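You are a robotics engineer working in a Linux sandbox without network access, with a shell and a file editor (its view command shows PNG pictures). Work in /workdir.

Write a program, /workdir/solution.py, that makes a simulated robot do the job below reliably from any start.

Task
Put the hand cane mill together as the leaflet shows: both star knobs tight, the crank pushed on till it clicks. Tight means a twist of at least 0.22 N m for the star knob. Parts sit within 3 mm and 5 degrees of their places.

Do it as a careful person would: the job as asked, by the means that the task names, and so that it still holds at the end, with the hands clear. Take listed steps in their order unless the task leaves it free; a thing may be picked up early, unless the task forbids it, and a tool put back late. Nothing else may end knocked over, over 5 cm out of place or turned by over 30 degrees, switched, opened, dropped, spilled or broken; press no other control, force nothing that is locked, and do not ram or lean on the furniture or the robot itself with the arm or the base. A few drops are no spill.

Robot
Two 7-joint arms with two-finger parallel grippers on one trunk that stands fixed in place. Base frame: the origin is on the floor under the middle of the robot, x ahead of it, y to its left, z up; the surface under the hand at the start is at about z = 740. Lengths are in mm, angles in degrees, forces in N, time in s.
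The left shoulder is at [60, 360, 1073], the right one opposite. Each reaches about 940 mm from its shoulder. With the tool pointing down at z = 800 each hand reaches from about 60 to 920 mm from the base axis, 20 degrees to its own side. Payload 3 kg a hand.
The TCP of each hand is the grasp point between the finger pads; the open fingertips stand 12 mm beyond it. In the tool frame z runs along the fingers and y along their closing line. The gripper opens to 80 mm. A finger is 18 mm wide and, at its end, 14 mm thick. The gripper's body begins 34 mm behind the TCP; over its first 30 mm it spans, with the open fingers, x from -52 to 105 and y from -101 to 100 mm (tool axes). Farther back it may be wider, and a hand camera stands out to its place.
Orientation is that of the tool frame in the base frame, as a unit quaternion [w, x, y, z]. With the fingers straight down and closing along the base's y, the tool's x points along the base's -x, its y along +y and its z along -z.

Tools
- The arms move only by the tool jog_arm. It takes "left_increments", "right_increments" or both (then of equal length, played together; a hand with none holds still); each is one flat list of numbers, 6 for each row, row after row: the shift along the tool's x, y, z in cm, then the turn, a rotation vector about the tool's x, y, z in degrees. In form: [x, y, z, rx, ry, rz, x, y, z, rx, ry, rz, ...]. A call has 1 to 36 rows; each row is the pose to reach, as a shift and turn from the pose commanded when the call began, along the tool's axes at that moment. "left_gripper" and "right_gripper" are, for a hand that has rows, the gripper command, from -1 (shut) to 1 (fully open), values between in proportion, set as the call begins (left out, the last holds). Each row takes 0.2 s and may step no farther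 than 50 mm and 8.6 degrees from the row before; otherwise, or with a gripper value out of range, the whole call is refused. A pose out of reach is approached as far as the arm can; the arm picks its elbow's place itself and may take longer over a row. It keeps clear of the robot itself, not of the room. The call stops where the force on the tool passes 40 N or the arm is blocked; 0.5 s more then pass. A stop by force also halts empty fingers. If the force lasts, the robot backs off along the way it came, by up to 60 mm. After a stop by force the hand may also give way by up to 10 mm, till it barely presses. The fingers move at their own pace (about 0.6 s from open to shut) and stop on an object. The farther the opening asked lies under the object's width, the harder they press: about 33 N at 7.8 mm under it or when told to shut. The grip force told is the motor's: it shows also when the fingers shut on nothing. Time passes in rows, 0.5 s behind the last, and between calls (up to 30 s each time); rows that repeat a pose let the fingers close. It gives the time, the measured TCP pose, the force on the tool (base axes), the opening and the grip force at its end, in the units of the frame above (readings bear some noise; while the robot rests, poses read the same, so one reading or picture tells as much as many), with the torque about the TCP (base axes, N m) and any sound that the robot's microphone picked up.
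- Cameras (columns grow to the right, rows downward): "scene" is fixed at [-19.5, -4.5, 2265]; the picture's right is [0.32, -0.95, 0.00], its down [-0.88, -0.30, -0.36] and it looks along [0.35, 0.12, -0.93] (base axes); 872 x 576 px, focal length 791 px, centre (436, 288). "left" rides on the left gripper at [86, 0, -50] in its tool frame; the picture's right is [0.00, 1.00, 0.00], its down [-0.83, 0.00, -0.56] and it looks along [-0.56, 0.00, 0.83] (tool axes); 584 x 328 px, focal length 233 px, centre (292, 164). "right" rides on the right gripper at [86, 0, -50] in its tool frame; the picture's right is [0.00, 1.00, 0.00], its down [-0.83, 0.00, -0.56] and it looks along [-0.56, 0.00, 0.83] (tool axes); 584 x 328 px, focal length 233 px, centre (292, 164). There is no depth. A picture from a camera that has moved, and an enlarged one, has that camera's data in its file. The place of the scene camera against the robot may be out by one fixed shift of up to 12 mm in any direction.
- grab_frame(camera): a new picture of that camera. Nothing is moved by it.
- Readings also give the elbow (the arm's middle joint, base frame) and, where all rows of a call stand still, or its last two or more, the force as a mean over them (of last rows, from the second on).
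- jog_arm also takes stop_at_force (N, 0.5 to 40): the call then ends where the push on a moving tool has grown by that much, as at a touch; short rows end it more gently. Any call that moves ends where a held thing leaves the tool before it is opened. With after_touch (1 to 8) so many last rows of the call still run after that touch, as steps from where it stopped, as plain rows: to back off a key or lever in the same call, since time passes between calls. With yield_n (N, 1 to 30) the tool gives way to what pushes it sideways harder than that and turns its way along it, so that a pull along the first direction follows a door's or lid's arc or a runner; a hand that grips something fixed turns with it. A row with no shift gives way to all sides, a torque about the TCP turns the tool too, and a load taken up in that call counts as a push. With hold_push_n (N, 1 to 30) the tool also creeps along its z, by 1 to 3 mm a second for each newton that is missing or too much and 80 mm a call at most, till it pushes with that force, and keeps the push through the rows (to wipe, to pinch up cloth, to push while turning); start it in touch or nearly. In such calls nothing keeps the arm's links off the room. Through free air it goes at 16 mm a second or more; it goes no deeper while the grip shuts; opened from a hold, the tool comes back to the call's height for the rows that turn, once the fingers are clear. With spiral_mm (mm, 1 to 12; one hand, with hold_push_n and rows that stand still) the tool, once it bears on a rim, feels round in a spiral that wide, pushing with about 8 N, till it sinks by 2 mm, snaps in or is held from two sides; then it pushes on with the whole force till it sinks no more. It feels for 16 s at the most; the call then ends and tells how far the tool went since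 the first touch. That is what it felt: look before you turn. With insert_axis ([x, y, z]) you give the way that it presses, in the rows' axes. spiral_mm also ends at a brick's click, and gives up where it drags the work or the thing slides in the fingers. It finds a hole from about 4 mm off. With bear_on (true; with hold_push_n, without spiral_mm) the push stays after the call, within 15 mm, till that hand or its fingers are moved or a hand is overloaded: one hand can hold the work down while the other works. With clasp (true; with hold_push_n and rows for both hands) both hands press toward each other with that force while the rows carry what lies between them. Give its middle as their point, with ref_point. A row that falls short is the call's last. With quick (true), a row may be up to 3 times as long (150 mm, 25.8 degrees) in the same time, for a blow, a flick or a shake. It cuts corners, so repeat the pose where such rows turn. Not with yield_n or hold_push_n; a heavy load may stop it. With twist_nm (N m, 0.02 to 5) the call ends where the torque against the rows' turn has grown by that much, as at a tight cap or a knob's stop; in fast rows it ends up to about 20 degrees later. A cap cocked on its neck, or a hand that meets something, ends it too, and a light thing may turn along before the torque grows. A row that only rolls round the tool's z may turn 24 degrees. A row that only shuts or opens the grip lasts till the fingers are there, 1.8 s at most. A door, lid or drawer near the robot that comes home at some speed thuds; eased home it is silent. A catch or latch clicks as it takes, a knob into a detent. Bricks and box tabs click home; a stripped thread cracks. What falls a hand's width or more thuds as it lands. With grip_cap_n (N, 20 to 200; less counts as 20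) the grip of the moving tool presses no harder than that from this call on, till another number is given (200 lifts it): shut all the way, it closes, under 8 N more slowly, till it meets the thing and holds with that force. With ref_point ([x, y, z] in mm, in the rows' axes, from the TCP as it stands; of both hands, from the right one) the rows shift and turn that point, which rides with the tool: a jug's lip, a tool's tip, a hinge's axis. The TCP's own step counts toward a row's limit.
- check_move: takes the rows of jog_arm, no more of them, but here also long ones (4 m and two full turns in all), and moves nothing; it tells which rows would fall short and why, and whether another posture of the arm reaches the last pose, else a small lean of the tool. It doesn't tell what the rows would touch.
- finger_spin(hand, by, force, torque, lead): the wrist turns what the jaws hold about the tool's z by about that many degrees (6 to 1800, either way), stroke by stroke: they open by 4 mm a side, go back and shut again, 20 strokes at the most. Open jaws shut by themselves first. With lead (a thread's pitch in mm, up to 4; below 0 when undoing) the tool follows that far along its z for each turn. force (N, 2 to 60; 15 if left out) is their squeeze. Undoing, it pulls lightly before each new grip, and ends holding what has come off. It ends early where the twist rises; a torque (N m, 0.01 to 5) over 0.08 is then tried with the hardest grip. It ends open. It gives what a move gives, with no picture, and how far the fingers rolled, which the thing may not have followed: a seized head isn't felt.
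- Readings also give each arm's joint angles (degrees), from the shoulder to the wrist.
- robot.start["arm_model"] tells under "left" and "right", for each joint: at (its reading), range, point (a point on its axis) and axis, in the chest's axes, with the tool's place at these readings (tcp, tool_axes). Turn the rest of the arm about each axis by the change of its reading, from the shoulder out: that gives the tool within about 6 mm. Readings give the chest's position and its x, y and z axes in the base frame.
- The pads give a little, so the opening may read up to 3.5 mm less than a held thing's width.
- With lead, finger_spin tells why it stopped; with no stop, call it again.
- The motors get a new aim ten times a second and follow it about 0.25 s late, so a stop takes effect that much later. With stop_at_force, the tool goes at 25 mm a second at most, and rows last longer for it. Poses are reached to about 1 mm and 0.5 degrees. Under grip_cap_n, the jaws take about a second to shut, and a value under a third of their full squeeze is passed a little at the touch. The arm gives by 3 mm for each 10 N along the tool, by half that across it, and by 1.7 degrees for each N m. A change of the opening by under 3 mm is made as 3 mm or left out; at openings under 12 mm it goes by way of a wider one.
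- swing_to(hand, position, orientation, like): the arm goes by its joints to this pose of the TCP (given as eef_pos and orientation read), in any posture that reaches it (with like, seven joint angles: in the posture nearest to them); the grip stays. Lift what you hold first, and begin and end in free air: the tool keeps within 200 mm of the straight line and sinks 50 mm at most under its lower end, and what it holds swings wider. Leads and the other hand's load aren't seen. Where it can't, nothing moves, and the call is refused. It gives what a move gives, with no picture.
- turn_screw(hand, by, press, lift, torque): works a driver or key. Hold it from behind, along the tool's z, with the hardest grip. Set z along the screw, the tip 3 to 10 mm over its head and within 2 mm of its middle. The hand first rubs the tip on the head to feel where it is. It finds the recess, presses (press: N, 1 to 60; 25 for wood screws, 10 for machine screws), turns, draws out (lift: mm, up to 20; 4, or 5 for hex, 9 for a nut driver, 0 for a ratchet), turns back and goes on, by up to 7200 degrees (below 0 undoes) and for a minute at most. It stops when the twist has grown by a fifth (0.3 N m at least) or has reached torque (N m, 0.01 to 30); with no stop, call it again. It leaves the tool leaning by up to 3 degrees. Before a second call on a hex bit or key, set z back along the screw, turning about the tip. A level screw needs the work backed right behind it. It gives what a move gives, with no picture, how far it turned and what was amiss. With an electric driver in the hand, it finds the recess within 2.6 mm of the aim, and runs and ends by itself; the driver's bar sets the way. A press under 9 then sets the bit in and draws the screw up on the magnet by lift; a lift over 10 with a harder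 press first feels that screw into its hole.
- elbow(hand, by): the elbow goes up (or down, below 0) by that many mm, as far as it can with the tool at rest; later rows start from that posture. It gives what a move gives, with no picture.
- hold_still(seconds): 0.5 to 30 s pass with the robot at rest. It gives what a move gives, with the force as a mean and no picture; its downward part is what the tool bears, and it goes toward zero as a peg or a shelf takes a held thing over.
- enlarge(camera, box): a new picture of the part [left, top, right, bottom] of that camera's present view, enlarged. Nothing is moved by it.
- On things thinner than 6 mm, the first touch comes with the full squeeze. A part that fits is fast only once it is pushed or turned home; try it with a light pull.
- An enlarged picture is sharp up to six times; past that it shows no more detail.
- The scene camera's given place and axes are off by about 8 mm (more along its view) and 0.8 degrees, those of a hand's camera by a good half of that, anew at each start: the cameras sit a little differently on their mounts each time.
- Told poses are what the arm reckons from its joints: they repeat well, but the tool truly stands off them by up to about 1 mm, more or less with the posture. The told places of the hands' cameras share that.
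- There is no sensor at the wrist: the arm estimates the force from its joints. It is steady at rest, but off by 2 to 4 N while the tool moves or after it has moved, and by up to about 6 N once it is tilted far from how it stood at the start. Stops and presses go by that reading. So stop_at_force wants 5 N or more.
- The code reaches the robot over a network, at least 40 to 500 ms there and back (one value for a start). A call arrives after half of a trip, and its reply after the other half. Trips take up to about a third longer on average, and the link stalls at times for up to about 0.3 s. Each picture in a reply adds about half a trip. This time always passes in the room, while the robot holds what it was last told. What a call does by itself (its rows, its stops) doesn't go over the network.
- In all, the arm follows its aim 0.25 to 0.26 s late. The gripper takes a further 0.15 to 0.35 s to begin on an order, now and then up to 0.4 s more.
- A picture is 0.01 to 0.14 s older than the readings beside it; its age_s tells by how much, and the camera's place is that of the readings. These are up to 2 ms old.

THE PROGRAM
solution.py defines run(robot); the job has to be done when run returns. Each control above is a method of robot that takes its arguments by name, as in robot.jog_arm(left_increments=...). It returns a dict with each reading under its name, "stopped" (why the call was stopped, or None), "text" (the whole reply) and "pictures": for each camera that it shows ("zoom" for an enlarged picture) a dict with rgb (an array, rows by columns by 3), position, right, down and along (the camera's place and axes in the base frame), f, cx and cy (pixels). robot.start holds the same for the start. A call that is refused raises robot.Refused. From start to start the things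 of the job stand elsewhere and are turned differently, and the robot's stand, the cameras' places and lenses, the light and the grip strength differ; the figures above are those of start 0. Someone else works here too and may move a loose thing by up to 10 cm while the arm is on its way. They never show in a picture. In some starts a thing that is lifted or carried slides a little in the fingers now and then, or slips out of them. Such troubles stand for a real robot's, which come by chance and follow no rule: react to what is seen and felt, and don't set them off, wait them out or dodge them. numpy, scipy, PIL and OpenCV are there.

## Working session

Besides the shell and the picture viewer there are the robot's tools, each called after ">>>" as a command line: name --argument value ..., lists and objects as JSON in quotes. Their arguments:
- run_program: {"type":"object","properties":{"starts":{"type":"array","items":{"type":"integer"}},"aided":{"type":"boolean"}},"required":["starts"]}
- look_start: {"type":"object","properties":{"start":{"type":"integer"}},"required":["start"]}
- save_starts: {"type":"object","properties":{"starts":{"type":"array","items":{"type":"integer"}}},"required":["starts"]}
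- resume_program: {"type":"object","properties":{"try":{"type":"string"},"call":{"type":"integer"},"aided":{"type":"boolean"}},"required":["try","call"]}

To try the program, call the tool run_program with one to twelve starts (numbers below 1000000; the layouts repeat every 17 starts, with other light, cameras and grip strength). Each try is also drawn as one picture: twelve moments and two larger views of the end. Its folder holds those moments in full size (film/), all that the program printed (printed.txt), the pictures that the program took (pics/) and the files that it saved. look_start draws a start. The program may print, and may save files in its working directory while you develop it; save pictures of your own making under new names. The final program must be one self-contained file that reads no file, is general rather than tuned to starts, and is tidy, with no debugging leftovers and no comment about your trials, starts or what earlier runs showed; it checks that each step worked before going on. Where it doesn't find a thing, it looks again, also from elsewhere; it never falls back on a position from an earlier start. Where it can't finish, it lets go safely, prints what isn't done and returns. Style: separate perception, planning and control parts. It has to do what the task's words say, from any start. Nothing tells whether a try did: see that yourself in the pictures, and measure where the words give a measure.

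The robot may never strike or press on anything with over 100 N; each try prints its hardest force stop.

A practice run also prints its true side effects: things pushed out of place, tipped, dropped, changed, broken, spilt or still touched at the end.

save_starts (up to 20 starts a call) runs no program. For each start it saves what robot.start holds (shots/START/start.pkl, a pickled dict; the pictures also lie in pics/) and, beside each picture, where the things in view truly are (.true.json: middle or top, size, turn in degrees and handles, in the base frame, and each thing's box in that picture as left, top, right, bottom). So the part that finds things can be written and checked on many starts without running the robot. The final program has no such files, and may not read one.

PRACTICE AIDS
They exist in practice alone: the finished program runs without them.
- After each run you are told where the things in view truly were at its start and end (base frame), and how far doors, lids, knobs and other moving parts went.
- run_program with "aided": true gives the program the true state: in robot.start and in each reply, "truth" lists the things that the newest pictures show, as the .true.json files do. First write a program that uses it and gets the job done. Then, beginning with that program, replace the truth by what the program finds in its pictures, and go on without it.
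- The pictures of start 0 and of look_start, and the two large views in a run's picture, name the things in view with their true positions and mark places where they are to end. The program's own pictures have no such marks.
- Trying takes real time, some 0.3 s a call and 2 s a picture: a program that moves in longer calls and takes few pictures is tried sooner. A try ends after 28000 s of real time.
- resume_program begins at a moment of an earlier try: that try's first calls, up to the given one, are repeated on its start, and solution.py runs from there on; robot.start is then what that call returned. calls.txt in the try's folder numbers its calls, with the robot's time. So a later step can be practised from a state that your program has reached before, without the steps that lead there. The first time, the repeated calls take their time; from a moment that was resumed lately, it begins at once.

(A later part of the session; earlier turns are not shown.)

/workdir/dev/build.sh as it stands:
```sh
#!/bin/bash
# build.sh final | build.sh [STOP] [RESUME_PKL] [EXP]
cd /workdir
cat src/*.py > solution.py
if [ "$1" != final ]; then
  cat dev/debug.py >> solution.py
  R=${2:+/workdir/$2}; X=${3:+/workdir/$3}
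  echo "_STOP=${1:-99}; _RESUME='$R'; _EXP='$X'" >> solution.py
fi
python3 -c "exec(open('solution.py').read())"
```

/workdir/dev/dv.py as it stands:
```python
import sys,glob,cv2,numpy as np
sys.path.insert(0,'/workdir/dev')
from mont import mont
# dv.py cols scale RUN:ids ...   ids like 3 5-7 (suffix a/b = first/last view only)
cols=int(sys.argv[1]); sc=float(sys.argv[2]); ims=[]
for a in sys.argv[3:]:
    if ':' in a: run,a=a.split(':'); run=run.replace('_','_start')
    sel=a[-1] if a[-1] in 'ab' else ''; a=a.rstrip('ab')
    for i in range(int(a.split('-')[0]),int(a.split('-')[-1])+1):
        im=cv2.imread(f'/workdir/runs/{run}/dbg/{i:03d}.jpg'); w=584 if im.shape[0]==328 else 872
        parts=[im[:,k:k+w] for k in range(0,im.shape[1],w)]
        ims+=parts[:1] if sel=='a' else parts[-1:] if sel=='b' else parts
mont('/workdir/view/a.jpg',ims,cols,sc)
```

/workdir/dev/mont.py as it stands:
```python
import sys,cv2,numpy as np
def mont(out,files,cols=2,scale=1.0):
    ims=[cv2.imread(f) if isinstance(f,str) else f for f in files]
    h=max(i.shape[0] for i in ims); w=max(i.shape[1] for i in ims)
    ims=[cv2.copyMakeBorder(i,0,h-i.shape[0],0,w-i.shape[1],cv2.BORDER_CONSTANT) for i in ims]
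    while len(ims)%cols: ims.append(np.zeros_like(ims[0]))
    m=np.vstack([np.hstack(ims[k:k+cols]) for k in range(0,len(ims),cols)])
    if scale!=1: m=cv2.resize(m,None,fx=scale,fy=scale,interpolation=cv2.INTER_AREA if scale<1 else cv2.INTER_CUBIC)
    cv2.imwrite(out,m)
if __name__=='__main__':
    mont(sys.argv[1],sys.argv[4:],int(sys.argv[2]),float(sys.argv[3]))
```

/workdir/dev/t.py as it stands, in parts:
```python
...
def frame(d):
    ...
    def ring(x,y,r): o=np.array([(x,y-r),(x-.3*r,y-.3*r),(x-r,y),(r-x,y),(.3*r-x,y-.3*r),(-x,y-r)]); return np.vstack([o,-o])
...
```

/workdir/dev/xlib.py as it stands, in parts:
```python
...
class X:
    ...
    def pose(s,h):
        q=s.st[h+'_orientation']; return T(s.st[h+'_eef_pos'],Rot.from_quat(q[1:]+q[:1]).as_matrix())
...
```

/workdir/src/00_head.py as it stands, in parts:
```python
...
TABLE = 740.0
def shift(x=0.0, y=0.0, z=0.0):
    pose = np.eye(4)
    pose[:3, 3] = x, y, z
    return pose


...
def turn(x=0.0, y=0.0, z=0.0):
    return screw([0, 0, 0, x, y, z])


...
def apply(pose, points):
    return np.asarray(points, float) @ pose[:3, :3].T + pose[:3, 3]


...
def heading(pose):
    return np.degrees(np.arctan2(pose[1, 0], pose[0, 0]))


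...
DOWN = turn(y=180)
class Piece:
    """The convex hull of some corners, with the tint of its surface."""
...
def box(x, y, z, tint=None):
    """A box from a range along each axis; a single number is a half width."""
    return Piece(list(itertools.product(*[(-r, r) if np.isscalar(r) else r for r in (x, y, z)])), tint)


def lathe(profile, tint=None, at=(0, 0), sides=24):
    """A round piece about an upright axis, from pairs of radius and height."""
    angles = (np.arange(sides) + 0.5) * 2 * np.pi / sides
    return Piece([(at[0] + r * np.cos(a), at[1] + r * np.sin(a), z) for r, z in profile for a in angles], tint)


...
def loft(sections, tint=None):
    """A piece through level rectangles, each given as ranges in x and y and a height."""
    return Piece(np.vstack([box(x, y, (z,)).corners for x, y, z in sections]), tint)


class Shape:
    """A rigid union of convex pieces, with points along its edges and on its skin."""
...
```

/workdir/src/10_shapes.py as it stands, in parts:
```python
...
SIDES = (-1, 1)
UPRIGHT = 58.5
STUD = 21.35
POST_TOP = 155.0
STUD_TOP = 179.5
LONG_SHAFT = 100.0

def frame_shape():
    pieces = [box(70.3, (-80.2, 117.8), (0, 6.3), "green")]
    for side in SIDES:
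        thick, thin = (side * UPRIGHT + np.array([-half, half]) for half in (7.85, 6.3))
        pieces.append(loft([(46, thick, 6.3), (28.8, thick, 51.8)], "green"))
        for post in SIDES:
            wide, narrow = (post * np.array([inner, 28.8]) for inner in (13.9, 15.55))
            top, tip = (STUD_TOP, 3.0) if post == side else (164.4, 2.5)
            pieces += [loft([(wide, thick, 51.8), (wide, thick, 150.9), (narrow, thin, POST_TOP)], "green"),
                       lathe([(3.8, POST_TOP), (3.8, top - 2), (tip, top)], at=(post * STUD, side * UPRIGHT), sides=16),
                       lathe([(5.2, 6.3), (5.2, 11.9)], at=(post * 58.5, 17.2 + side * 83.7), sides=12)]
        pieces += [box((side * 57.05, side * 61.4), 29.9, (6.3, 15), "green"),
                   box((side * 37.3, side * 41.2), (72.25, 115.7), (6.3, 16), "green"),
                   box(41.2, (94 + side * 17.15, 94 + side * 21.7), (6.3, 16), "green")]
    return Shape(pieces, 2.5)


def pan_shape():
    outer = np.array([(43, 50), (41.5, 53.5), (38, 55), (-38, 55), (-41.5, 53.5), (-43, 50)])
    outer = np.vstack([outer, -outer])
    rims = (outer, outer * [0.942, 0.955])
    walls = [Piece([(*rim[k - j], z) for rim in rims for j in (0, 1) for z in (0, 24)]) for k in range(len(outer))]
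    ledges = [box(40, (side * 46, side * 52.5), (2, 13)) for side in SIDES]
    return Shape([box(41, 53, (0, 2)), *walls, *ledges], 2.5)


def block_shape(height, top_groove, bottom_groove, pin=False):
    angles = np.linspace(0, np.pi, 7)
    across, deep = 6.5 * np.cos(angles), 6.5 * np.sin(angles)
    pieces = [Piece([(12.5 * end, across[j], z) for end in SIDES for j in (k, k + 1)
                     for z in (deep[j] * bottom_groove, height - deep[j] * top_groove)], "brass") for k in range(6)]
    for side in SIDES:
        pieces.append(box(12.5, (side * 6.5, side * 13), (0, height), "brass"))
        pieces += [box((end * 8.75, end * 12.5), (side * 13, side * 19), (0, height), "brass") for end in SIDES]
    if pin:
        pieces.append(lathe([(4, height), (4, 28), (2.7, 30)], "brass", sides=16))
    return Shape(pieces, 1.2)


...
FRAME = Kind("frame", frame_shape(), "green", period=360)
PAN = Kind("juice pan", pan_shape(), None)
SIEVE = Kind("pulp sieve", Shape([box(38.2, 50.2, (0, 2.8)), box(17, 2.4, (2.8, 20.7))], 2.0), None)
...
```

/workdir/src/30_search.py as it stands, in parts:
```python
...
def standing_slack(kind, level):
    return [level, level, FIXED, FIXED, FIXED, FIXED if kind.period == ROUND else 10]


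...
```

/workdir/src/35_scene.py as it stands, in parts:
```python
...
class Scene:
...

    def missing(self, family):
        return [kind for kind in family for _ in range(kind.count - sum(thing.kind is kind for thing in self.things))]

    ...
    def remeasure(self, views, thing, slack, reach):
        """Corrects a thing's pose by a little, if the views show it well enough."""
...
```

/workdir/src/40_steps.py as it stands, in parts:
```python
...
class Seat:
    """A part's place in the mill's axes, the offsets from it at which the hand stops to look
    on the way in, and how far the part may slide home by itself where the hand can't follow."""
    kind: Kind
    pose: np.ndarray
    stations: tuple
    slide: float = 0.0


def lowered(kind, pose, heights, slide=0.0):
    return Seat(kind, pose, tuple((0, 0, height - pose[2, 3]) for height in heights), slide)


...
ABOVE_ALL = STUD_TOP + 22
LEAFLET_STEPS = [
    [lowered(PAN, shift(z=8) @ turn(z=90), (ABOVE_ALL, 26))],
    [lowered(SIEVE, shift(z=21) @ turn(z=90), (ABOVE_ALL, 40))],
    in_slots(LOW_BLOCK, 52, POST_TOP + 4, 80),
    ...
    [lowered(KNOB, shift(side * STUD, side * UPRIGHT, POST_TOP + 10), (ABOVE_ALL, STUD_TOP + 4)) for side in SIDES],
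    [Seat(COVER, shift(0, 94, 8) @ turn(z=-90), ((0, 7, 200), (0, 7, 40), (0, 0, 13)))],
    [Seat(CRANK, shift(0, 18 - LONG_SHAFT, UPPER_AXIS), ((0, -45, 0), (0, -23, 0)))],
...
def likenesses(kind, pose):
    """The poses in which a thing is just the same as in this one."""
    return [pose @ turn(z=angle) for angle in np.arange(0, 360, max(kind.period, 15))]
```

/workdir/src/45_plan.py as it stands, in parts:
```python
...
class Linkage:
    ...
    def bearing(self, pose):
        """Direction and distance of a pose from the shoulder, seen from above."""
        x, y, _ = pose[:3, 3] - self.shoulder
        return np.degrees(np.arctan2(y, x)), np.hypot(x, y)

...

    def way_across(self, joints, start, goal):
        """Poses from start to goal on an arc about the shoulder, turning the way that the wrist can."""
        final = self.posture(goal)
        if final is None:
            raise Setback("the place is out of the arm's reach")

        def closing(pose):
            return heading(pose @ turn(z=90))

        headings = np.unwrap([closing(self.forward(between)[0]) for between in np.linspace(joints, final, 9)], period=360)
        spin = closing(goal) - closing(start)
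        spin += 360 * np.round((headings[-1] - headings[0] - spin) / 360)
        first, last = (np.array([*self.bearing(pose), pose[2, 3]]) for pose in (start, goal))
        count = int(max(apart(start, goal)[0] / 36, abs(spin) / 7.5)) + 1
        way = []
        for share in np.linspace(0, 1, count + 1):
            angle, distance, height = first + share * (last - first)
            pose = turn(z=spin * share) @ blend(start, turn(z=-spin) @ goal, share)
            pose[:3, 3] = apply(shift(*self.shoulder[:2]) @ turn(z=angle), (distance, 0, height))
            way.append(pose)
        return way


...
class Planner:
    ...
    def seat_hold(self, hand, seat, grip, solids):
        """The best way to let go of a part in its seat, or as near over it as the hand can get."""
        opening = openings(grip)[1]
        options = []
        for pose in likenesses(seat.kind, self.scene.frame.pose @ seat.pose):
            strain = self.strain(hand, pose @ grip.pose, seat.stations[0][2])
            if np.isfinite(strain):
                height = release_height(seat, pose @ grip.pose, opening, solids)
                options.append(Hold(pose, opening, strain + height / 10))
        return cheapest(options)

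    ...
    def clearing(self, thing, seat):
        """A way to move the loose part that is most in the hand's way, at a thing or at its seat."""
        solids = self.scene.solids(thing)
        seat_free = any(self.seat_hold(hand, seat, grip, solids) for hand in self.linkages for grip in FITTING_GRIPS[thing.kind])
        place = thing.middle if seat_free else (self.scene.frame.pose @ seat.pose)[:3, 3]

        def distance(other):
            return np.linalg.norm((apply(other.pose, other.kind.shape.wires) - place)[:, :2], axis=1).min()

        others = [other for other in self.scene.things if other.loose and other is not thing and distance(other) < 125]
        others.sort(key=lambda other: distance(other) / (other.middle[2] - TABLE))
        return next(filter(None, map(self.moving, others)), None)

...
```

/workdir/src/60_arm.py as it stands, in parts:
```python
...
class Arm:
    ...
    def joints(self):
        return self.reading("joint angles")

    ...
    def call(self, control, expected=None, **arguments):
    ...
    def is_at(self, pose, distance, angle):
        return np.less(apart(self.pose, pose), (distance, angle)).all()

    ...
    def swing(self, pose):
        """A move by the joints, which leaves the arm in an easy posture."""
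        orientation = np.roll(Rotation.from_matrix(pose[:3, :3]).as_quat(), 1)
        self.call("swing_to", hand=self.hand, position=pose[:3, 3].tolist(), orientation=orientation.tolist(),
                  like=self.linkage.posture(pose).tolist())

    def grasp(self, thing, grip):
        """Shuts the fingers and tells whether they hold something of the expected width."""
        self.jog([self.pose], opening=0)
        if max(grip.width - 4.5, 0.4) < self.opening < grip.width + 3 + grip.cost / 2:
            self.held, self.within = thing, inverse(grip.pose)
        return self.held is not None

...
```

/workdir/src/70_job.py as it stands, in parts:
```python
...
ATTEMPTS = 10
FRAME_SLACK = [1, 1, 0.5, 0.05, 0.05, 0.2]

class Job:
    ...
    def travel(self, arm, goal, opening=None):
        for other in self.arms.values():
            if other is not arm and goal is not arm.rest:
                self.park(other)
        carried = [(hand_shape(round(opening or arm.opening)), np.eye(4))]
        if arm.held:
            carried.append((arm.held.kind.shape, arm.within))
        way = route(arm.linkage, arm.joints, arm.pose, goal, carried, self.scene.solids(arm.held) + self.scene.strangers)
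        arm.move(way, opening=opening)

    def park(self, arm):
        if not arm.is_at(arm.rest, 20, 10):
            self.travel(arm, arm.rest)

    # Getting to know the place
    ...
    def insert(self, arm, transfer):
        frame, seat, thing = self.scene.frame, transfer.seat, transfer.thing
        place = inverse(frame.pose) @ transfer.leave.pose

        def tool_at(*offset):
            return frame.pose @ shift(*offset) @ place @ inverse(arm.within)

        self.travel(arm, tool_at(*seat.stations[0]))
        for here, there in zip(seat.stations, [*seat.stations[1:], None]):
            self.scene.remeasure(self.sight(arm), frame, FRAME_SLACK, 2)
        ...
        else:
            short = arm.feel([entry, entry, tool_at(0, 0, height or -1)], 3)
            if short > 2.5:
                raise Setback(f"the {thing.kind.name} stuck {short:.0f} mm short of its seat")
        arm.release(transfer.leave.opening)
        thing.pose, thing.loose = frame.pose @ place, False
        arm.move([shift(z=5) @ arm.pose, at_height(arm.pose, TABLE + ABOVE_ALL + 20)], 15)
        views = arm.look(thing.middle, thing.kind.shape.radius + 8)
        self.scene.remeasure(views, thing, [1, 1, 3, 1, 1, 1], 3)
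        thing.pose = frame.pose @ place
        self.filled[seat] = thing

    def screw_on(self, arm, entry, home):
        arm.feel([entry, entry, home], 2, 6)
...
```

View /workdir/start0/pics/000_scene.png

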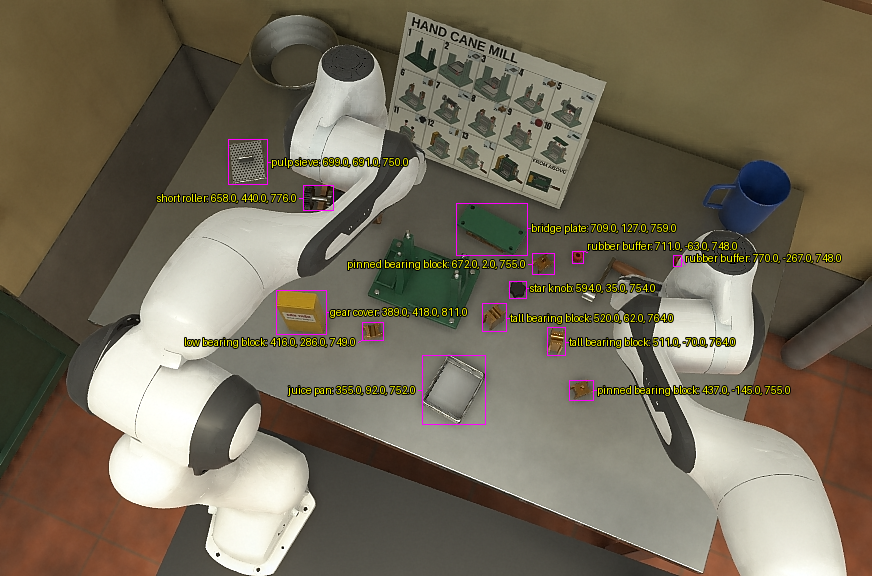

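```bash
cd /workdir && cat runs/008_start10/log.txt | cut -c1-220
```

```text
  1 3s l swing n0  [99.6 689.9 1133.1] F [-0 0 1] M [-0.11 -0.21 0.11] w 80.0 q [-82 -42 -1 147 -1 74 -22] 
  2 7s r swing n0  [100.1 -689.7 1132.8] F [-0 -0 -0] M [0.15 0.06 0.10] w 80.0 q [-81 -42 -2 147 -1 74 -22] 
stock fram62 gear68 brid71 leaf72 rubb73 rubb79 star66 star59 shor49 long46 roll56 tall61 tall66 pinn68 low 70 pinn70 low 68 cran62 pulp80 juic76 brid0 strangers [('[880 718]', 143)]
  26 37s l jog_a n33 {'gripper': 0.75} [566.9 217.7 966.8] F [-1 0 1] M [-0.04 -0.14 0.13] w 69.8 q [-20 5 36 130 -4 46 -81] 
  28 42s l jog_a n15 {'gripper': 0.0} [533.4 198.5 965.3] F [1 -0 1] M [0.14 0.16 0.13] w 40.2 q [-14 0 33 135 -1 44 1] 
  30 47s l jog_a n15 {'gripper': -0.6} [548.0 161.8 965.2] F [1 0 1] M [-0.17 0.18 0.05] w 16.0 q [-9 5 31 130 -4 46 86] 
calib [-1.64 1.22 3.37 0.12 0.02 -0.13] frame [542.89 199.11 740.80 0.08 -0.21 6.19] score 0.61 <1>
  33 56s l jog_a n36  [131.8 695.7 1130.0] F [1 -1 -0] M [0.16 0.11 0.20] w 16.0 q [-52 -42 -22 146 -14 75 -4] 
  34 58s l jog_a n3  [99.6 689.9 1133.7] F [0 -0 0] M [0.03 0.16 0.09] w 16.0 q [-54 -46 -23 146 -17 77 -7] 
  35 66s r jog_a n36 {'gripper': 0.75} [662.3 -178.3 1133.8] F [1 -1 -0] M [0.22 0.16 0.24] w 69.8 q [-29 20 54 92 -17 77 66] 
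  36 71s r jog_a n21 {'gripper': 0.75} [515.8 214.5 967.0] F [0 -2 -0] M [0.12 0.07 0.05] w 69.8 q [20 50 48 75 -37 71 100] 
  38 76s r jog_a n15 {'gripper': 0.0} [523.1 176.5 966.1] F [0 0 -0] M [0.19 0.24 0.21] w 40.2 q [7 52 60 83 -46 72 23] 
  40 81s r jog_a n15 {'gripper': -0.6} [561.9 175.5 965.4] F [1 -1 -0] M [0.23 0.05 0.23] w 16.0 q [7 61 67 73 -56 80 -58] 
calib [2.48 1.60 -14.02 -0.07 0.28 0.21] frame [543.00 198.53 740.74 -0.43 0.06 5.69] score 0.65 <2>
==== STEP 0 juice pan call 42 t 80.7
PLAN juice pan right seat from [365 215] to [543 199 749] cost 2+0 w 2.5 lean 0
  44 87s r jog_a n15 {'gripper': -0.6} [346.5 165.4 831.5] F [1 -2 0] M [0.23 0.17 0.14] w 16.0 q [1 61 68 111 -68 61 -60] 
inspect juice   0.59 [-1.5 -0.3 -0.1 -0.1 0.3 -0.5] truth-est [-0.2 1.0 -0.6] tilt 0 <3>
  47 92s r jog_a n14 {'stop_at_force': 8.0} [347.9 165.1 767.2] F [2 -1 0] M [0.23 0.29 0.13] w 16.0 q [4 66 61 109 -74 57 -58] 
  48 93s r jog_a n1 {'gripper': -1.0} [347.9 165.1 767.4] F [2 -1 0] M [0.20 0.26 0.17] w 2.3 q [4 66 61 109 -74 57 -58] 
  49 95s r jog_a n5  [348.1 164.0 831.9] F [1 -0 -2] M [0.10 0.21 0.11] w 2.3 q [0 61 68 111 -68 62 -60] 
  50 99s r jog_a n16  [489.4 194.3 968.4] F [-0 -1 -3] M [0.08 0.06 0.13] w 2.3 q [7 54 66 84 -50 75 -18] 
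held juice  0.53 [-1.3 0.2 1.2 -0.2 0.5 0.1] truth-est [0.2 -1.4 0.2] tilt 1 <4>
remeasure frame True 0.70 [0.5 0.1 -0.1 0.1 -0.0 0.0]  
  52 108s r jog_a n19 {'stop_at_force': 8.0} [490.7 193.4 794.3] F [1 -1 -1] M [0.15 0.20 0.31] w 2.3 q [12 66 54 85 -59 60 -14] 
held juice  0.59 [-0.9 0.1 2.0 -0.5 -2.4 0.3] truth-est [0.7 -2.7 2.7] tilt 1 <5>
remeasure frame True 0.61 [-0.1 0.8 0.5 -0.0 -0.0 -0.0]  
  54 111s r jog_a n9 {'stop_at_force': 8.0} [490.9 192.4 778.7] F [-0 -1 -1] M [0.29 0.08 0.28] w 2.3 q [14 67 52 84 -60 61 -15] 
  55 113s r jog_a n1 {'gripper': -0.68} [490.9 192.3 777.6] F [0 -1 0] M [0.25 0.12 0.27] w 12.5 q [14 67 52 83 -60 61 -15] 
  56 116s r jog_a n13  [490.6 192.7 961.9] F [-0 -1 0] M [0.23 0.08 0.13] w 12.5 q [8 54 65 84 -51 75 -18] 
remeasure juice  True 0.56 [-1.5 -1.0 -0.2 -0.4 0.5 0.5] truth-est [-0.3 -1.2 1.1] tilt 0 <6>
==== STEP 1 pulp sieve call 58 t 116.5
PLAN pulp sieve left seat from [414 494] to [543 200 762] cost 5+0 w 4.8 lean 0
  60 126s r jog_a n36  [533.0 -534.8 1132.4] F [1 0 -0] M [0.19 0.29 0.14] w 12.5 q [-118 34 112 118 -32 79 -8] 
  61 131s r jog_a n19  [100.7 -691.2 1134.2] F [1 -2 -0] M [0.29 0.32 0.16] w 12.5 q [-164 99 136 139 -58 126 41] 
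  62 138s l jog_a n29 {'gripper': -0.53} [412.5 498.2 821.8] F [-1 -1 1] M [0.16 -0.06 0.12] w 19.1 q [6 6 -25 159 12 15 -104] 
inspect pulp s  0.62 [2.0 -2.2 -0.1 -0.1 -0.2 0.6] truth-est [1.8 -0.0 0.3] tilt 0 <7>
  64 142s l jog_a n15 {'stop_at_force': 8.0} [411.3 496.4 757.1] F [1 -1 0] M [0.24 0.09 -0.03] w 19.1 q [-7 20 -7 155 31 6 -118] 
  65 144s l jog_a n1 {'gripper': -1.0} [411.4 496.5 757.2] F [1 -1 0] M [0.25 0.07 -0.02] w 5.5 q [-7 20 -7 155 31 6 -118] 
  66 146s l jog_a n5  [411.4 495.5 821.0] F [-1 -1 2] M [0.03 -0.06 0.17] w 5.5 q [7 6 -25 160 12 15 -103] 
  67 150s l jog_a n17  [544.1 204.6 959.8] F [-0 1 -0] M [-0.16 0.07 0.00] w 5.5 q [25 2 -7 134 1 44 -67] 
held pulp s 0.70 [-0.9 -0.6 0.0 0.2 0.1 0.2] truth-est [1.0 0.2 0.8] tilt 0 <8>
remeasure frame True 0.58 [-0.4 -0.5 -0.3 0.0 -0.1 0.4]  
  69 158s l jog_a n18 {'stop_at_force': 8.0} [543.2 203.8 798.1] F [0 -1 1] M [0.12 0.07 0.12] w 5.5 q [24 23 -6 135 7 21 -71] 
held pulp s 0.69 [0.2 -0.3 -0.2 -0.2 -0.7 -0.1] truth-est [1.4 0.9 0.7] tilt 0 <9>
remeasure frame True 0.53 [-0.5 0.6 1.4 -0.0 -0.0 -0.0]  
  71 162s l jog_a n9 {'stop_at_force': 8.0} [543.0 204.6 789.5] F [0 -1 0] M [-0.05 0.07 -0.01] w 5.5 q [24 25 -6 134 6 22 -70] ## {'stopped': "stopped in row 9 (left hand): the force on the tool changed by as much as wa
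!! SETBACK the pulp sieve stuck 10 mm short of its seat
Traceback (most recent call last):
  File "solution.py", line 1645, in run
    else: _run(r)
          ~~~~^^^
  File "solution.py", line 1555, in run
    Job(robot).run()
    ~~~~~~~~~~~~~~^^
  File "solution.py", line 1549, in run
    self.do_step(seats)
    ~~~~~~~~~~~~^^^^^^^
  File "solution.py", line 1625, in g
    r=f(*a,**k)
  File "solution.py", line 1544, in do_step
    (self.insert if transfer.seat else self.put_down)(arm, transfer)
    ~~~~~~~~~~~~~~~~~~~~~~~~~~~~~~~~~~~~~~~~~~~~~~~~~^^^^^^^^^^^^^^^
  File "solution.py", line 1517, in insert
    raise Setback(f"the {thing.kind.name} stuck {short:.0f} mm short of its seat")
<run_path>.Setback: the pulp sieve stuck 10 mm short of its seat
```

```bash
cd /workdir && python3 - <<'E'
import re
def sub(f,a,b):
    s=open(f).read(); assert a in s,(f,a); open(f,'w').write(s.replace(a,b,1))
f='src/10_shapes.py'
s=open(f).read()
a=s.index('def frame_shape'); b=s.index('def block_shape')
s=s[:a]+'''def frame_shape():
    pieces = [loft([(70.2, (-80.1, 117.6), 0), (70.2, (-80.1, 117.6), 6.1), (66.3, (-76.2, 113.7), PLATE)], "green")]
    for side in SIDES:
        thick = side * UPRIGHT + np.array([-7.8, 7.8])
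        pieces.append(loft([(44.5, thick, PLATE), (28.8, thick, 51.8)], "green"))
        for post in SIDES:
            wide, narrow = (post * np.array([inner, 28.8]) for inner in (13.9, 15.5))
            top, tip = (STUD_TOP, 3.0) if post == side else (164.4, 2.5)
            pieces += [loft([(wide, thick, 51.8), (wide, thick, 150.9), (narrow, thick, POST_TOP)], "green"),
                       lathe([(3.8, POST_TOP), (3.8, top - 2), (tip, top)], at=(post * STUD, side * UPRIGHT), sides=16),
                       lathe([(5.2, PLATE), (5.2, 12)], at=(post * 58.5, 17.2 + side * 83.7), sides=12)]
        pieces += [box((side * 57.05, side * 61.4), 29.9, (PLATE, 15), "green"),
                   box((side * 37.3, side * 41.2), (72.1, 115.5), (PLATE, 16.3), "green"),
                   box(41.2, (POCKET + side * 17.15, POCKET + side * 21.7), (PLATE, 16.3), "green")]
    return Shape(pieces, 2.5)


def pan_shape():
    outer = np.array([(43.3, 50.4), (41.9, 53.6), (38.7, 55), (-38.7, 55), (-41.9, 53.6), (-43.3, 50.4)])
    outer = np.vstack([outer, -outer])
    rings = [(outer, 0), (outer, 22), (outer * [0.97, 0.976], 23.5), (outer * [0.936, 0.95], 22), (outer * [0.936, 0.95], 0)]
    walls = [Piece([(*ring[k - j], z) for ring, z in rings for j in (0, 1)]) for k in range(len(outer))]
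    ledges = [box(40, (side * 46, side * 52.5), (2, PAN_LEDGE)) for side in SIDES]
    return Shape([box(41, 53, (0, 2)), *walls, *ledges], 2.5)


'''+s[b:]
s=s.replace('POST_TOP = 155.0\n','POCKET = 93.8\nPLATE = 10.0\nPAN_LEDGE = 12.0\nPOST_TOP = 155.0\n')
open(f,'w').write(s)
f='src/40_steps.py'
sub(f,'''    slide: float = 0.0


def lowered(kind, pose, heights, slide=0.0):
    return Seat(kind, pose, tuple((0, 0, height - pose[2, 3]) for height in heights), slide)''','''    slide: float = 0.0
    base: Kind = FRAME


def lowered(kind, pose, heights, slide=0.0, base=FRAME):
    return Seat(kind, pose, tuple((0, 0, height - pose[2, 3]) for height in heights), slide, base)''')
sub(f,'''    """A part's place in the mill's axes, the offsets''','''    """A part's place in the axes of its base, the offsets''')
sub(f,'''    [lowered(PAN, shift(z=8) @ turn(z=90), (ABOVE_ALL, 26))],
    [lowered(SIEVE, shift(z=21) @ turn(z=90), (ABOVE_ALL, 40))],''','''    [lowered(PAN, shift(z=PLATE) @ turn(z=90), (ABOVE_ALL, 24))],
    [lowered(SIEVE, shift(z=PAN_LEDGE), (ABOVE_ALL, 30), base=PAN)],''')
sub(f,'shift(0, 94, 8)','shift(0, POCKET, PLATE)')
f='src/45_plan.py'
sub(f,'likenesses(seat.kind, self.scene.frame.pose @ seat.pose)','likenesses(seat.kind, self.scene.fitted(seat.base).pose @ seat.pose)')
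sub(f,'(self.scene.frame.pose @ seat.pose)[:3, 3]','(self.scene.fitted(seat.base).pose @ seat.pose)[:3, 3]')
sub(f,'''    def way_across(''','''    def aloft(self, pose):
        """A pose with the tool straight down, high over a given one and near enough to swing freely."""
        angle, distance = self.bearing(pose)
        place = apply(shift(*self.shoulder[:2]) @ turn(z=angle), (np.clip(distance, 330, 560), 0, TABLE + 340))
        return shift(*place) @ turn(z=heading(pose @ turn(z=90)) - 90) @ DOWN

    def way_across(''')
f='src/35_scene.py'
sub(f,'''    def missing(self''','''    def fitted(self, kind):
        return next(thing for thing in self.things if not thing.loose and thing.kind is kind)

    def missing(self''')
f='src/60_arm.py'
sub(f,'''    def grasp(''','''    def raise_elbow(self):
        if abs(self.joints[2]) > 25:
            self.call("elbow", self.pose, hand=self.hand, by=300)

    def grasp(''')
f='src/70_job.py'
sub(f,'''            if other is not arm and goal is not arm.rest:
                self.park(other)
''','''            if other is not arm:
                self.park(other)
        if arm.is_at(arm.rest, 20, 10):
            arm.swing(arm.linkage.aloft(goal))
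        self.carry(arm, goal, opening)
        arm.raise_elbow()

    def carry(self, arm, goal, opening=None):
''')
sub(f,'''            self.travel(arm, arm.rest)
''','''            self.carry(arm, arm.linkage.aloft(arm.pose))
            arm.swing(arm.rest)
''')
sub(f,'frame, seat, thing = self.scene.frame, transfer.seat','frame, seat, thing = self.scene.fitted(transfer.seat.base), transfer.seat')
sub(f,'''        self.scene.remeasure(views, thing, [1, 1, 3, 1, 1, 1], 3)
        thing.pose = frame.pose @ place
''','''        self.scene.remeasure(views, thing, [1, 1, 3, 1, 1, 1], 3)
        thing.pose = frame.pose @ place
        if thing.kind is PAN:
            self.scene.remeasure(views, thing, standing_slack(PAN, 2), 3)
''')
sub(f,'FRAME_SLACK = [1, 1, 0.5, 0.05, 0.05, 0.2]','FRAME_SLACK = [1, 1, 0.3, 0.03, 0.03, 0.2]')
E
cat > dev/sub.py <<'E'
def sub(f,a,b):
    import glob
    f=glob.glob(f'/workdir/src/{f}*')[0] if f[0].isdigit() else f
    s=open(f).read(); assert s.count(a)==1,(f,s.count(a),a); open(f,'w').write(s.replace(a,b,1))
def cut(f,a,b,new):
    "replace from the start of a up to (not including) b"
    import glob
    f=glob.glob(f'/workdir/src/{f}*')[0] if f[0].isdigit() else f
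    s=open(f).read(); assert s.count(a)==1,(f,s.count(a),a); i=s.index(a); j=s.index(b,i+len(a)) if b else len(s); open(f,'w').write(s[:i]+new+s[j:])
E
bash dev/build.sh
```

```text
(no output)
```

>>> run_program --starts '[10,11]' --aided true

```text
start 10: the program ran to its end; ended at 103 s after 54 calls; force stops 0; side effects: mill pan is still touched; picture: runs/009_start10/film.png
truly, at the start (base frame, mm): juice pan middle [366.0, 216.0, 752.0], turned 161.0 degrees; pulp sieve middle [414.0, 492.0, 750.0], turned -74.0 degrees; low bearing block middle [635.0, 89.0, 749.0], turned -89.0 degrees; tall bearing block middle [685.0, 304.0, 764.0], turned 10.0 degrees; pinned bearing block middle [641.0, -314.0, 755.0], turned -174.0 degrees; rubber buffer middle [406.0, -70.0, 748.0], turned -53.0 degrees; low bearing block middle [622.0, -127.0, 749.0], turned -179.0 degrees; tall bearing block middle [527.0, -215.0, 764.0], turned 175.0 degrees; pinned bearing block middle [646.0, 25.0, 755.0], turned 89.0 degrees; rubber buffer middle [725.0, 1.0, 748.0], turned -100.0 degrees; short roller middle [605.0, 440.0, 776.0], turned 31.0 degrees; long roller middle [684.0, 472.0, 776.0], turned 31.0 degrees; bridge plate middle [741.0, 135.0, 759.0], turned -87.0 degrees; gear cover middle [724.0, 636.0, 811.0], turned 97.0 degrees; star knob middle [808.0, -169.0, 754.0], turned -124.0 degrees; star knob middle [450.0, -328.0, 754.0], turned 137.0 degrees
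truly, at the end (base frame, mm): juice pan middle [544.0, 199.0, 773.0], turned 96.0 degrees; pulp sieve middle [414.0, 492.0, 750.0], turned -74.0 degrees; low bearing block middle [635.0, 89.0, 749.0], turned -89.0 degrees; tall bearing block middle [685.0, 304.0, 764.0], turned 10.0 degrees; pinned bearing block middle [641.0, -314.0, 755.0], turned -174.0 degrees; rubber buffer middle [406.0, -70.0, 748.0], turned -53.0 degrees; low bearing block middle [622.0, -127.0, 749.0], turned -179.0 degrees; tall bearing block middle [527.0, -215.0, 764.0], turned 175.0 degrees; pinned bearing block middle [646.0, 25.0, 755.0], turned 89.0 degrees; rubber buffer middle [725.0, 1.0, 748.0], turned -100.0 degrees; short roller middle [605.0, 440.0, 776.0], turned 31.0 degrees; long roller middle [684.0, 472.0, 776.0], turned 31.0 degrees; bridge plate middle [741.0, 135.0, 759.0], turned -87.0 degrees; gear cover middle [724.0, 636.0, 811.0], turned 97.0 degrees; star knob middle [808.0, -169.0, 754.0], turned -124.0 degrees; star knob middle [450.0, -328.0, 754.0], turned 137.0 degrees
EXC Setback('the juice pan met something on its way in')
filled 0 cpu 14 wall 111 rss 189

start 11: the program ran to its end; ended at 143 s after 78 calls; force stops 0; side effects: none; picture: runs/009_start11/film.png
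truly, at the start (base frame, mm): juice pan middle [398.0, 272.0, 752.0], turned -67.0 degrees; pulp sieve middle [524.0, 490.0, 750.0], turned 11.0 degrees; low bearing block middle [656.0, -175.0, 749.0], turned 47.0 degrees; tall bearing block middle [543.0, -222.0, 764.0], turned 18.0 degrees; pinned bearing block middle [360.0, -144.0, 755.0], turned 116.0 degrees; rubber buffer middle [805.0, -303.0, 748.0], turned -51.0 degrees; low bearing block middle [443.0, -180.0, 749.0], turned 35.0 degrees; tall bearing block middle [551.0, -134.0, 764.0], turned 140.0 degrees; pinned bearing block middle [639.0, -277.0, 755.0], turned -28.0 degrees; rubber buffer middle [395.0, -295.0, 748.0], turned -148.0 degrees; short roller middle [652.0, 422.0, 776.0], turned -6.0 degrees; long roller middle [734.0, 400.0, 776.0], turned -6.0 degrees; bridge plate middle [709.0, 27.0, 759.0], turned -56.0 degrees; gear cover middle [635.0, 685.0, 811.0], turned 179.0 degrees; star knob middle [604.0, 9.0, 754.0], turned -177.0 degrees; star knob middle [528.0, -322.0, 754.0], turned 68.0 degrees
truly, at the end (base frame, mm): juice pan middle [564.0, 143.0, 762.0], turned -92.0 degrees; pulp sieve middle [524.0, 490.0, 750.0], turned 11.0 degrees; low bearing block middle [656.0, -175.0, 749.0], turned 47.0 degrees; pinned bearing block middle [360.0, -144.0, 755.0], turned 116.0 degrees; rubber buffer middle [805.0, -303.0, 748.0], turned -51.0 degrees; low bearing block middle [443.0, -180.0, 749.0], turned 35.0 degrees; rubber buffer middle [395.0, -295.0, 748.0], turned -148.0 degrees; short roller middle [652.0, 422.0, 776.0], turned -6.0 degrees; long roller middle [734.0, 400.0, 776.0], turned -6.0 degrees; bridge plate middle [361.0, 30.0, 745.0], turned -60.0 degrees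; gear cover middle [635.0, 685.0, 811.0], turned 179.0 degrees; star knob middle [524.0, 29.0, 765.0], turned 91.0 degrees; crank middle [781.0, -159.0, 753.0], turned 4.0 degrees; plate rest middle [709.0, 27.0, 747.0], turned -56.0 degrees; cane mill leaflet middle [920.0, 165.0, 873.0], turned -97.0 degrees; roller rest middle [693.0, 407.0, 759.0], turned -96.0 degrees
EXC Setback('the star knob is no longer where it was')
filled 1 cpu 13 wall 152 rss 195
```

```bash
cd /workdir && sed -n '4,$p' runs/009_start10/log.txt | grep -v '^  File\|^    ' | cut -c1-190; sed -n '/STEP 0/,$p' runs/009_start11/log.txt | grep -v '^  File\|^    ' | cut -c1-190; python3 dev/dv.py 3 1 009_11:7-11
```

```text
  26 34s l swing n0  [566.2 218.0 1079.9] F [1 0 -0] M [0.04 0.16 -0.01] w 80.0 q [12 -4 4 122 0 62 -84] 
  27 37s l jog_a n10 {'gripper': 0.75} [566.8 218.4 965.3] F [0 -1 1] M [0.03 -0.08 0.01] w 69.8 q [12 4 4 130 -1 46 -83] 
  29 42s l jog_a n15 {'gripper': 0.0} [534.4 198.3 965.7] F [0 -0 1] M [0.09 0.10 0.07] w 40.2 q [15 0 4 135 0 44 -0] 
  31 46s l jog_a n15 {'gripper': -0.6} [547.8 162.5 965.2] F [1 0 0] M [-0.18 0.19 0.00] w 16.0 q [18 4 4 130 -1 46 84] 
calib [-0.94 1.40 4.89 0.37 -0.18 0.01] frame [542.72 199.12 739.54 -0.00 0.00 5.91] score 0.63 <1>
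  34 51s l jog_a n10  [547.1 162.8 1080.3] F [1 -0 -0] M [0.07 0.04 0.02] w 16.0 q [18 -4 4 122 0 62 83] 
  35 55s l swing n0  [99.8 690.1 1133.5] F [2 -1 1] M [0.12 0.08 0.07] w 16.0 q [-82 -42 -1 147 -1 74 -22] 
  36 61s r swing n0  [408.2 78.4 1079.7] F [-0 -2 1] M [0.37 0.07 0.19] w 80.0 q [46 2 6 115 -0 63 83] 
  37 64s r jog_a n12 {'gripper': 0.75} [516.9 214.8 964.8] F [0 -1 -1] M [0.19 -0.05 0.17] w 69.8 q [50 40 2 76 -1 64 83] 
  39 69s r jog_a n15 {'gripper': 0.0} [523.2 176.2 964.9] F [-1 -0 -1] M [-0.03 0.06 0.19] w 40.2 q [38 35 15 85 -10 61 5] 
  41 74s r jog_a n15 {'gripper': -0.6} [561.8 176.4 964.4] F [1 -2 -0] M [0.28 0.28 0.19] w 16.0 q [28 43 27 76 -20 66 -72] 
  42 75s r elbow n0 {'by': 300} [561.7 176.4 964.6] F [0 -1 -0] M [0.20 0.19 0.18] w 16.0 q [35 41 16 76 -12 65 -76] ## {'right hand out of reach, approached as far as the arm can': 'row 1'}
calib [2.28 0.96 -13.12 -0.11 0.36 0.21] frame [543.06 199.32 739.60 -0.01 0.01 5.80] score 0.66 <2>
==== STEP 0 juice pan call 44 t 75.1
refresh gone rubber buffer [404 -73 748] 0.79
PLAN juice pan right seat from [365 216] to [543 199 750] cost 2+0 w 2.5 lean 0
  46 82s r jog_a n15 {'gripper': -0.6} [347.0 165.4 830.8] F [0 -2 0] M [0.21 0.05 0.20] w 16.0 q [39 32 22 116 -19 36 -86] 
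inspect juice   0.62 [-0.6 -0.7 0.0 -0.0 -0.0 -0.4] truth-est [0.3 -0.0 0.6] tilt 0 <3>
  49 87s r jog_a n15 {'stop_at_force': 8.0} [347.6 165.6 766.2] F [1 -0 1] M [-0.09 0.04 0.13] w 16.0 q [42 40 18 114 -24 30 -84] 
  50 88s r jog_a n1 {'gripper': -1.0} [347.5 165.6 766.2] F [0 -1 2] M [-0.07 0.21 0.16] w 2.3 q [42 40 18 114 -24 30 -83] 
  51 90s r jog_a n5  [347.4 164.9 830.8] F [1 -1 -2] M [0.14 0.27 0.09] w 2.3 q [39 32 23 116 -20 37 -86] 
  52 94s r jog_a n16  [490.0 193.9 967.3] F [0 -1 -1] M [0.11 0.23 0.10] w 2.3 q [41 33 14 87 -8 60 -39] 
held juice  0.43 [2.4 0.3 0.4 -1.0 -7.7 0.4] truth-est [0.0 0.5 -7.3] tilt 3 <4>
remeasure frame True 0.70 [0.3 -0.2 0.0 -0.0 -0.0 -0.0]  
  54 103s r jog_a n19 {'stop_at_force': 8.0} [490.8 197.0 794.6] F [1 -1 -2] M [0.04 0.36 0.23] w 2.3 q [46 51 9 83 -17 52 -32] ## {'stopped': "stopped in row 19 (right hand): the force on t
!! SETBACK the juice pan met something on its way in
Traceback (most recent call last):
<run_path>.Setback: the juice pan met something on its way in

==== STEP 0 juice pan call 41 t 58.8
PLAN juice pan right seat from [401 275] to [564 145 750] cost 2+0 w 2.5 lean 0
  43 64s r jog_a n16 {'gripper': -0.6} [351.4 253.7 831.0] F [-0 -0 2] M [0.24 0.10 0.05] w 16.1 q [45 43 23 96 -22 46 -36] 
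inspect juice   0.60 [-0.8 4.2 -0.0 0.0 0.0 0.0] truth-est [0.6 -0.4 0.7] tilt 0 <3>
  46 68s r jog_a n15 {'stop_at_force': 8.0} [348.7 251.7 765.0] F [1 -0 1] M [0.37 0.33 -0.05] w 16.1 q [47 50 20 94 -24 41 -34] 
  47 70s r jog_a n1 {'gripper': -1.0} [348.7 251.8 765.4] F [1 -0 1] M [0.37 0.26 -0.02] w 2.5 q [47 50 20 94 -24 41 -34] 
  48 71s r jog_a n5  [347.3 250.7 831.8] F [-0 0 -1] M [0.12 0.11 0.07] w 2.5 q [44 42 23 97 -22 45 -35] 
  49 75s r jog_a n14  [509.8 147.3 967.8] F [0 2 -1] M [-0.09 0.31 0.15] w 2.5 q [32 30 20 94 -12 58 -32] 
held juice  0.52 [-1.0 0.2 1.1 0.6 -0.6 0.4] truth-est [-0.7 -1.8 0.8] tilt 1 <4>
remeasure frame True 0.67 [0.5 -0.4 0.0 -0.0 0.0 0.0]  
  51 83s r jog_a n19 {'stop_at_force': 8.0} [511.5 146.7 790.5] F [-1 -1 0] M [0.13 0.13 0.09] w 2.5 q [35 46 15 94 -16 42 -30] 
held juice  0.48 [-0.2 -0.1 0.1 0.0 0.0 0.4] truth-est [-0.2 -1.2 1.0] tilt 1 <5>
remeasure frame True 0.57 [0.2 0.9 0.2 0.0 0.0 -0.0]  
  53 85s r jog_a n8 {'stop_at_force': 8.0} [510.7 147.0 776.5] F [-0 1 2] M [0.14 0.08 -0.06] w 2.5 q [36 48 14 93 -16 42 -30] 
  54 86s r jog_a n1 {'gripper': -0.68} [511.0 145.6 776.7] F [-0 1 2] M [-0.02 0.00 0.04] w 12.4 q [36 48 14 94 -16 42 -30] 
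  55 90s r jog_a n13  [510.5 146.6 961.3] F [-0 -0 -0] M [0.06 0.14 -0.02] w 12.4 q [32 31 19 93 -11 59 -33] 
remeasure juice  True 0.61 [-2.3 0.6 -1.0 -0.7 0.1 0.4] truth-est [-0.2 -0.7 1.5] tilt 0 <6>
remeasure juice  True 0.61 [-3.0 0.9 0.0 -0.0 -0.0 0.8] truth-est [-0.0 0.1 0.5] tilt 0 <7>
==== STEP 1 pulp sieve call 57 t 89.5
PLAN bridge plate left MOVE from [708 27] to [360 30 740] cost 3+2 w 58 lean 0
  59 93s r jog_a n11  [432.1 58.3 1079.4] F [2 1 -0] M [-0.04 0.40 0.01] w 12.4 q [27 2 22 115 -1 63 -39] 
  60 97s r swing n0  [99.8 -689.9 1132.8] F [1 -0 0] M [0.22 0.26 0.16] w 12.4 q [-81 -42 -2 147 -1 74 -22] 
  61 101s l swing n0  [557.7 103.0 1079.8] F [1 0 -0] M [-0.14 0.13 0.22] w 16.1 q [18 2 9 115 -0 63 -28] 
  62 106s l jog_a n19 {'gripper': 0.8} [707.9 26.9 833.4] F [-0 0 -1] M [-0.21 -0.03 0.15] w 72.2 q [21 49 8 81 -7 51 -25] 
inspect bridge  0.68 [-0.6 0.9 0.0 -0.0 -0.0 0.1] truth-est [0.5 -0.6 0.4] tilt 0 <8>
  64 110s l jog_a n15 {'stop_at_force': 8.0} [708.7 28.0 768.8] F [0 -1 -0] M [-0.03 0.05 0.17] w 72.2 q [22 56 7 78 -8 46 -25] 
  65 112s l jog_a n1 {'gripper': -1.0} [708.6 27.5 768.9] F [-0 -1 -0] M [-0.11 -0.14 0.12] w 57.7 q [22 56 7 78 -8 46 -25] 
  66 114s l jog_a n5  [708.0 27.4 833.7] F [-0 1 -6] M [-0.24 -0.21 0.11] w 57.7 q [21 49 8 81 -8 51 -25] 
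  67 119s l jog_a n21  [359.9 30.1 783.6] F [0 1 -6] M [-0.14 0.06 0.03] w 57.7 q [34 20 11 146 -16 15 -0] 
held bridge 0.70 [-0.5 -0.0 0.4 -0.1 0.3 0.1] truth-est [0.1 -0.1 0.6] tilt 1 <9>
  69 122s l jog_a n10 {'stop_at_force': 8.0} [359.8 30.2 754.9] F [0 1 -4] M [-0.27 -0.01 0.29] w 58.0 q [36 25 8 144 -18 11 1] 
  70 123s l jog_a n1 {'gripper': 0.8} [360.3 30.1 755.0] F [0 1 1] M [-0.22 0.00 0.28] w 71.9 q [36 25 8 144 -18 11 1] 
  71 124s l jog_a n4  [359.8 30.6 820.3] F [0 -0 -1] M [-0.13 -0.03 0.09] w 71.9 q [30 14 16 147 -10 20 -5] 
PLAN star knob right MOVE from [604 9] to [360 240 740] cost 2+2 w 32.5 lean 0
  73 130s l jog_a n18  [359.5 31.0 1079.3] F [1 -1 -1] M [0.03 0.10 0.12] w 71.9 q [28 -19 18 137 7 61 -18] 
  74 134s l swing n0  [99.6 689.7 1133.0] F [1 0 -0] M [-0.05 0.00 0.01] w 71.9 q [-81 -42 -2 147 -1 74 -22] 
  75 138s r swing n0  [523.4 -45.2 1080.0] F [1 -0 0] M [0.18 0.22 -0.01] w 12.4 q [29 2 5 115 -0 63 -58] 
  76 142s r jog_a n18 {'gripper': 0.15} [604.0 7.7 830.0] F [0 1 2] M [0.08 0.15 0.01] w 45.6 q [34 37 0 102 -0 41 -58] 
inspect star k  0.01 [-9.5 -1.0 -0.0 0.0 0.0 -5.6] truth-est [-55.2 17.8 6.5] tilt 106 <10>
!! SETBACK the star knob is no longer where it was
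Traceback (most recent call last):
<run_path>.Setback: the star knob is no longer where it was
[ WARN:0@0.015] global loadsave.cpp:275 findDecoder imread_('/workdir/runs/009_start11/dbg/011.jpg'): can't open/read file: check file path/integrity
Traceback (most recent call last):
  File "/workdir/dev/dv.py", line 10, in <module>
    im=cv2.imread(f'/workdir/runs/{run}/dbg/{i:03d}.jpg'); w=584 if im.shape[0]==328 else 872
                                                                    ^^^^^^^^
AttributeError: 'NoneType' object has no attribute 'shape'
```

View /workdir/runs/009_start11/film.png

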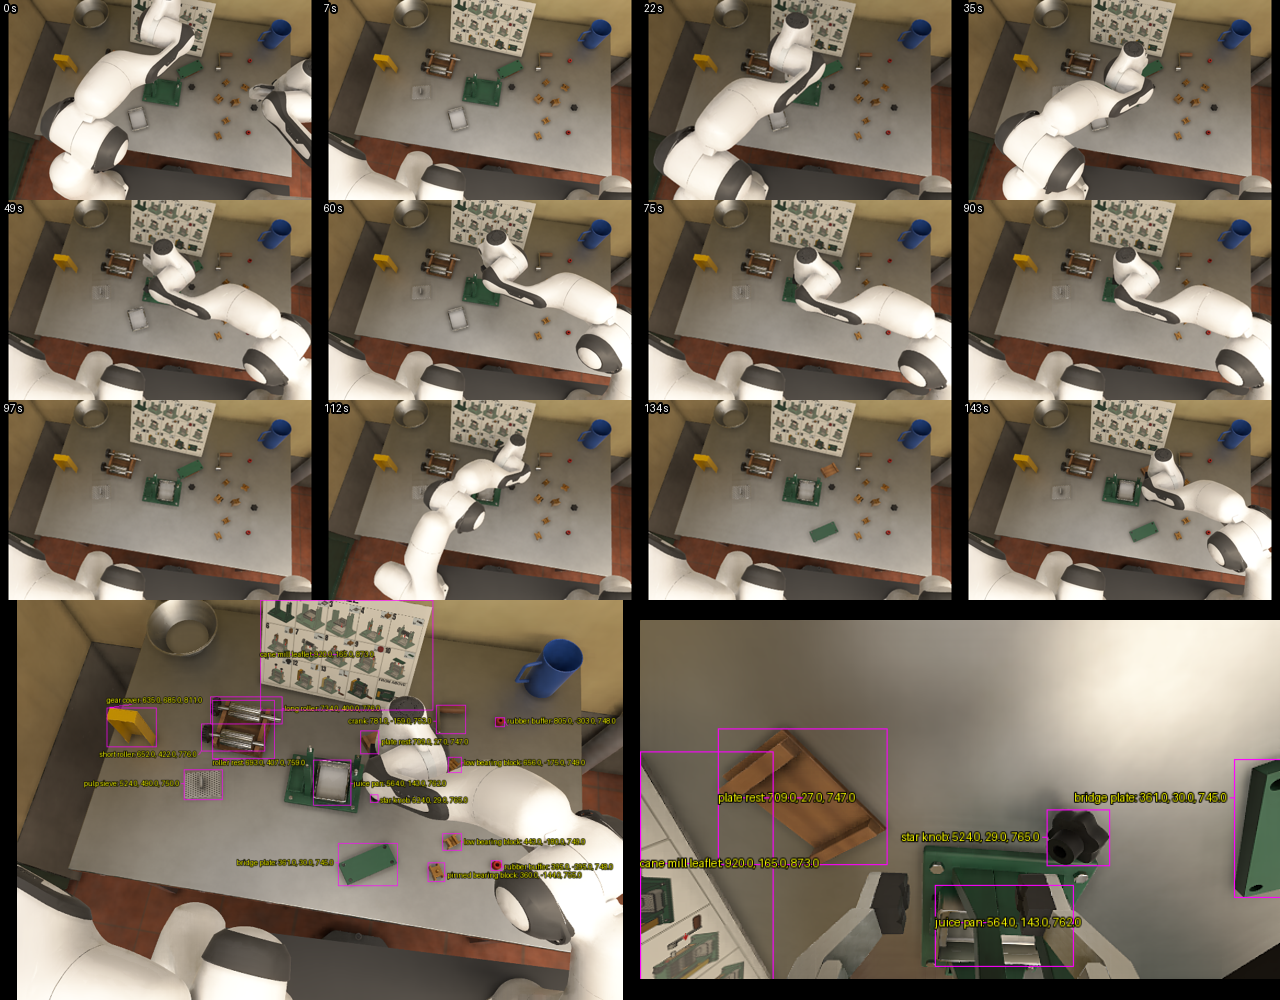

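```bash
cd /workdir && cat > solution.py <<'E'
import numpy as np
def run(robot):
    for k in range(4):
        r=robot.grab_frame(camera='right')
        print(r.get('time'),[(np.round(t['centre']).tolist(),t['tilt']) for t in r['truth'] if t['name']=='star knob'])
        robot.hold_still(seconds=1)
E
python3 dev/dv.py 3 1 009_11:10 4 5 009_10:4
```

```text
(no output)
```

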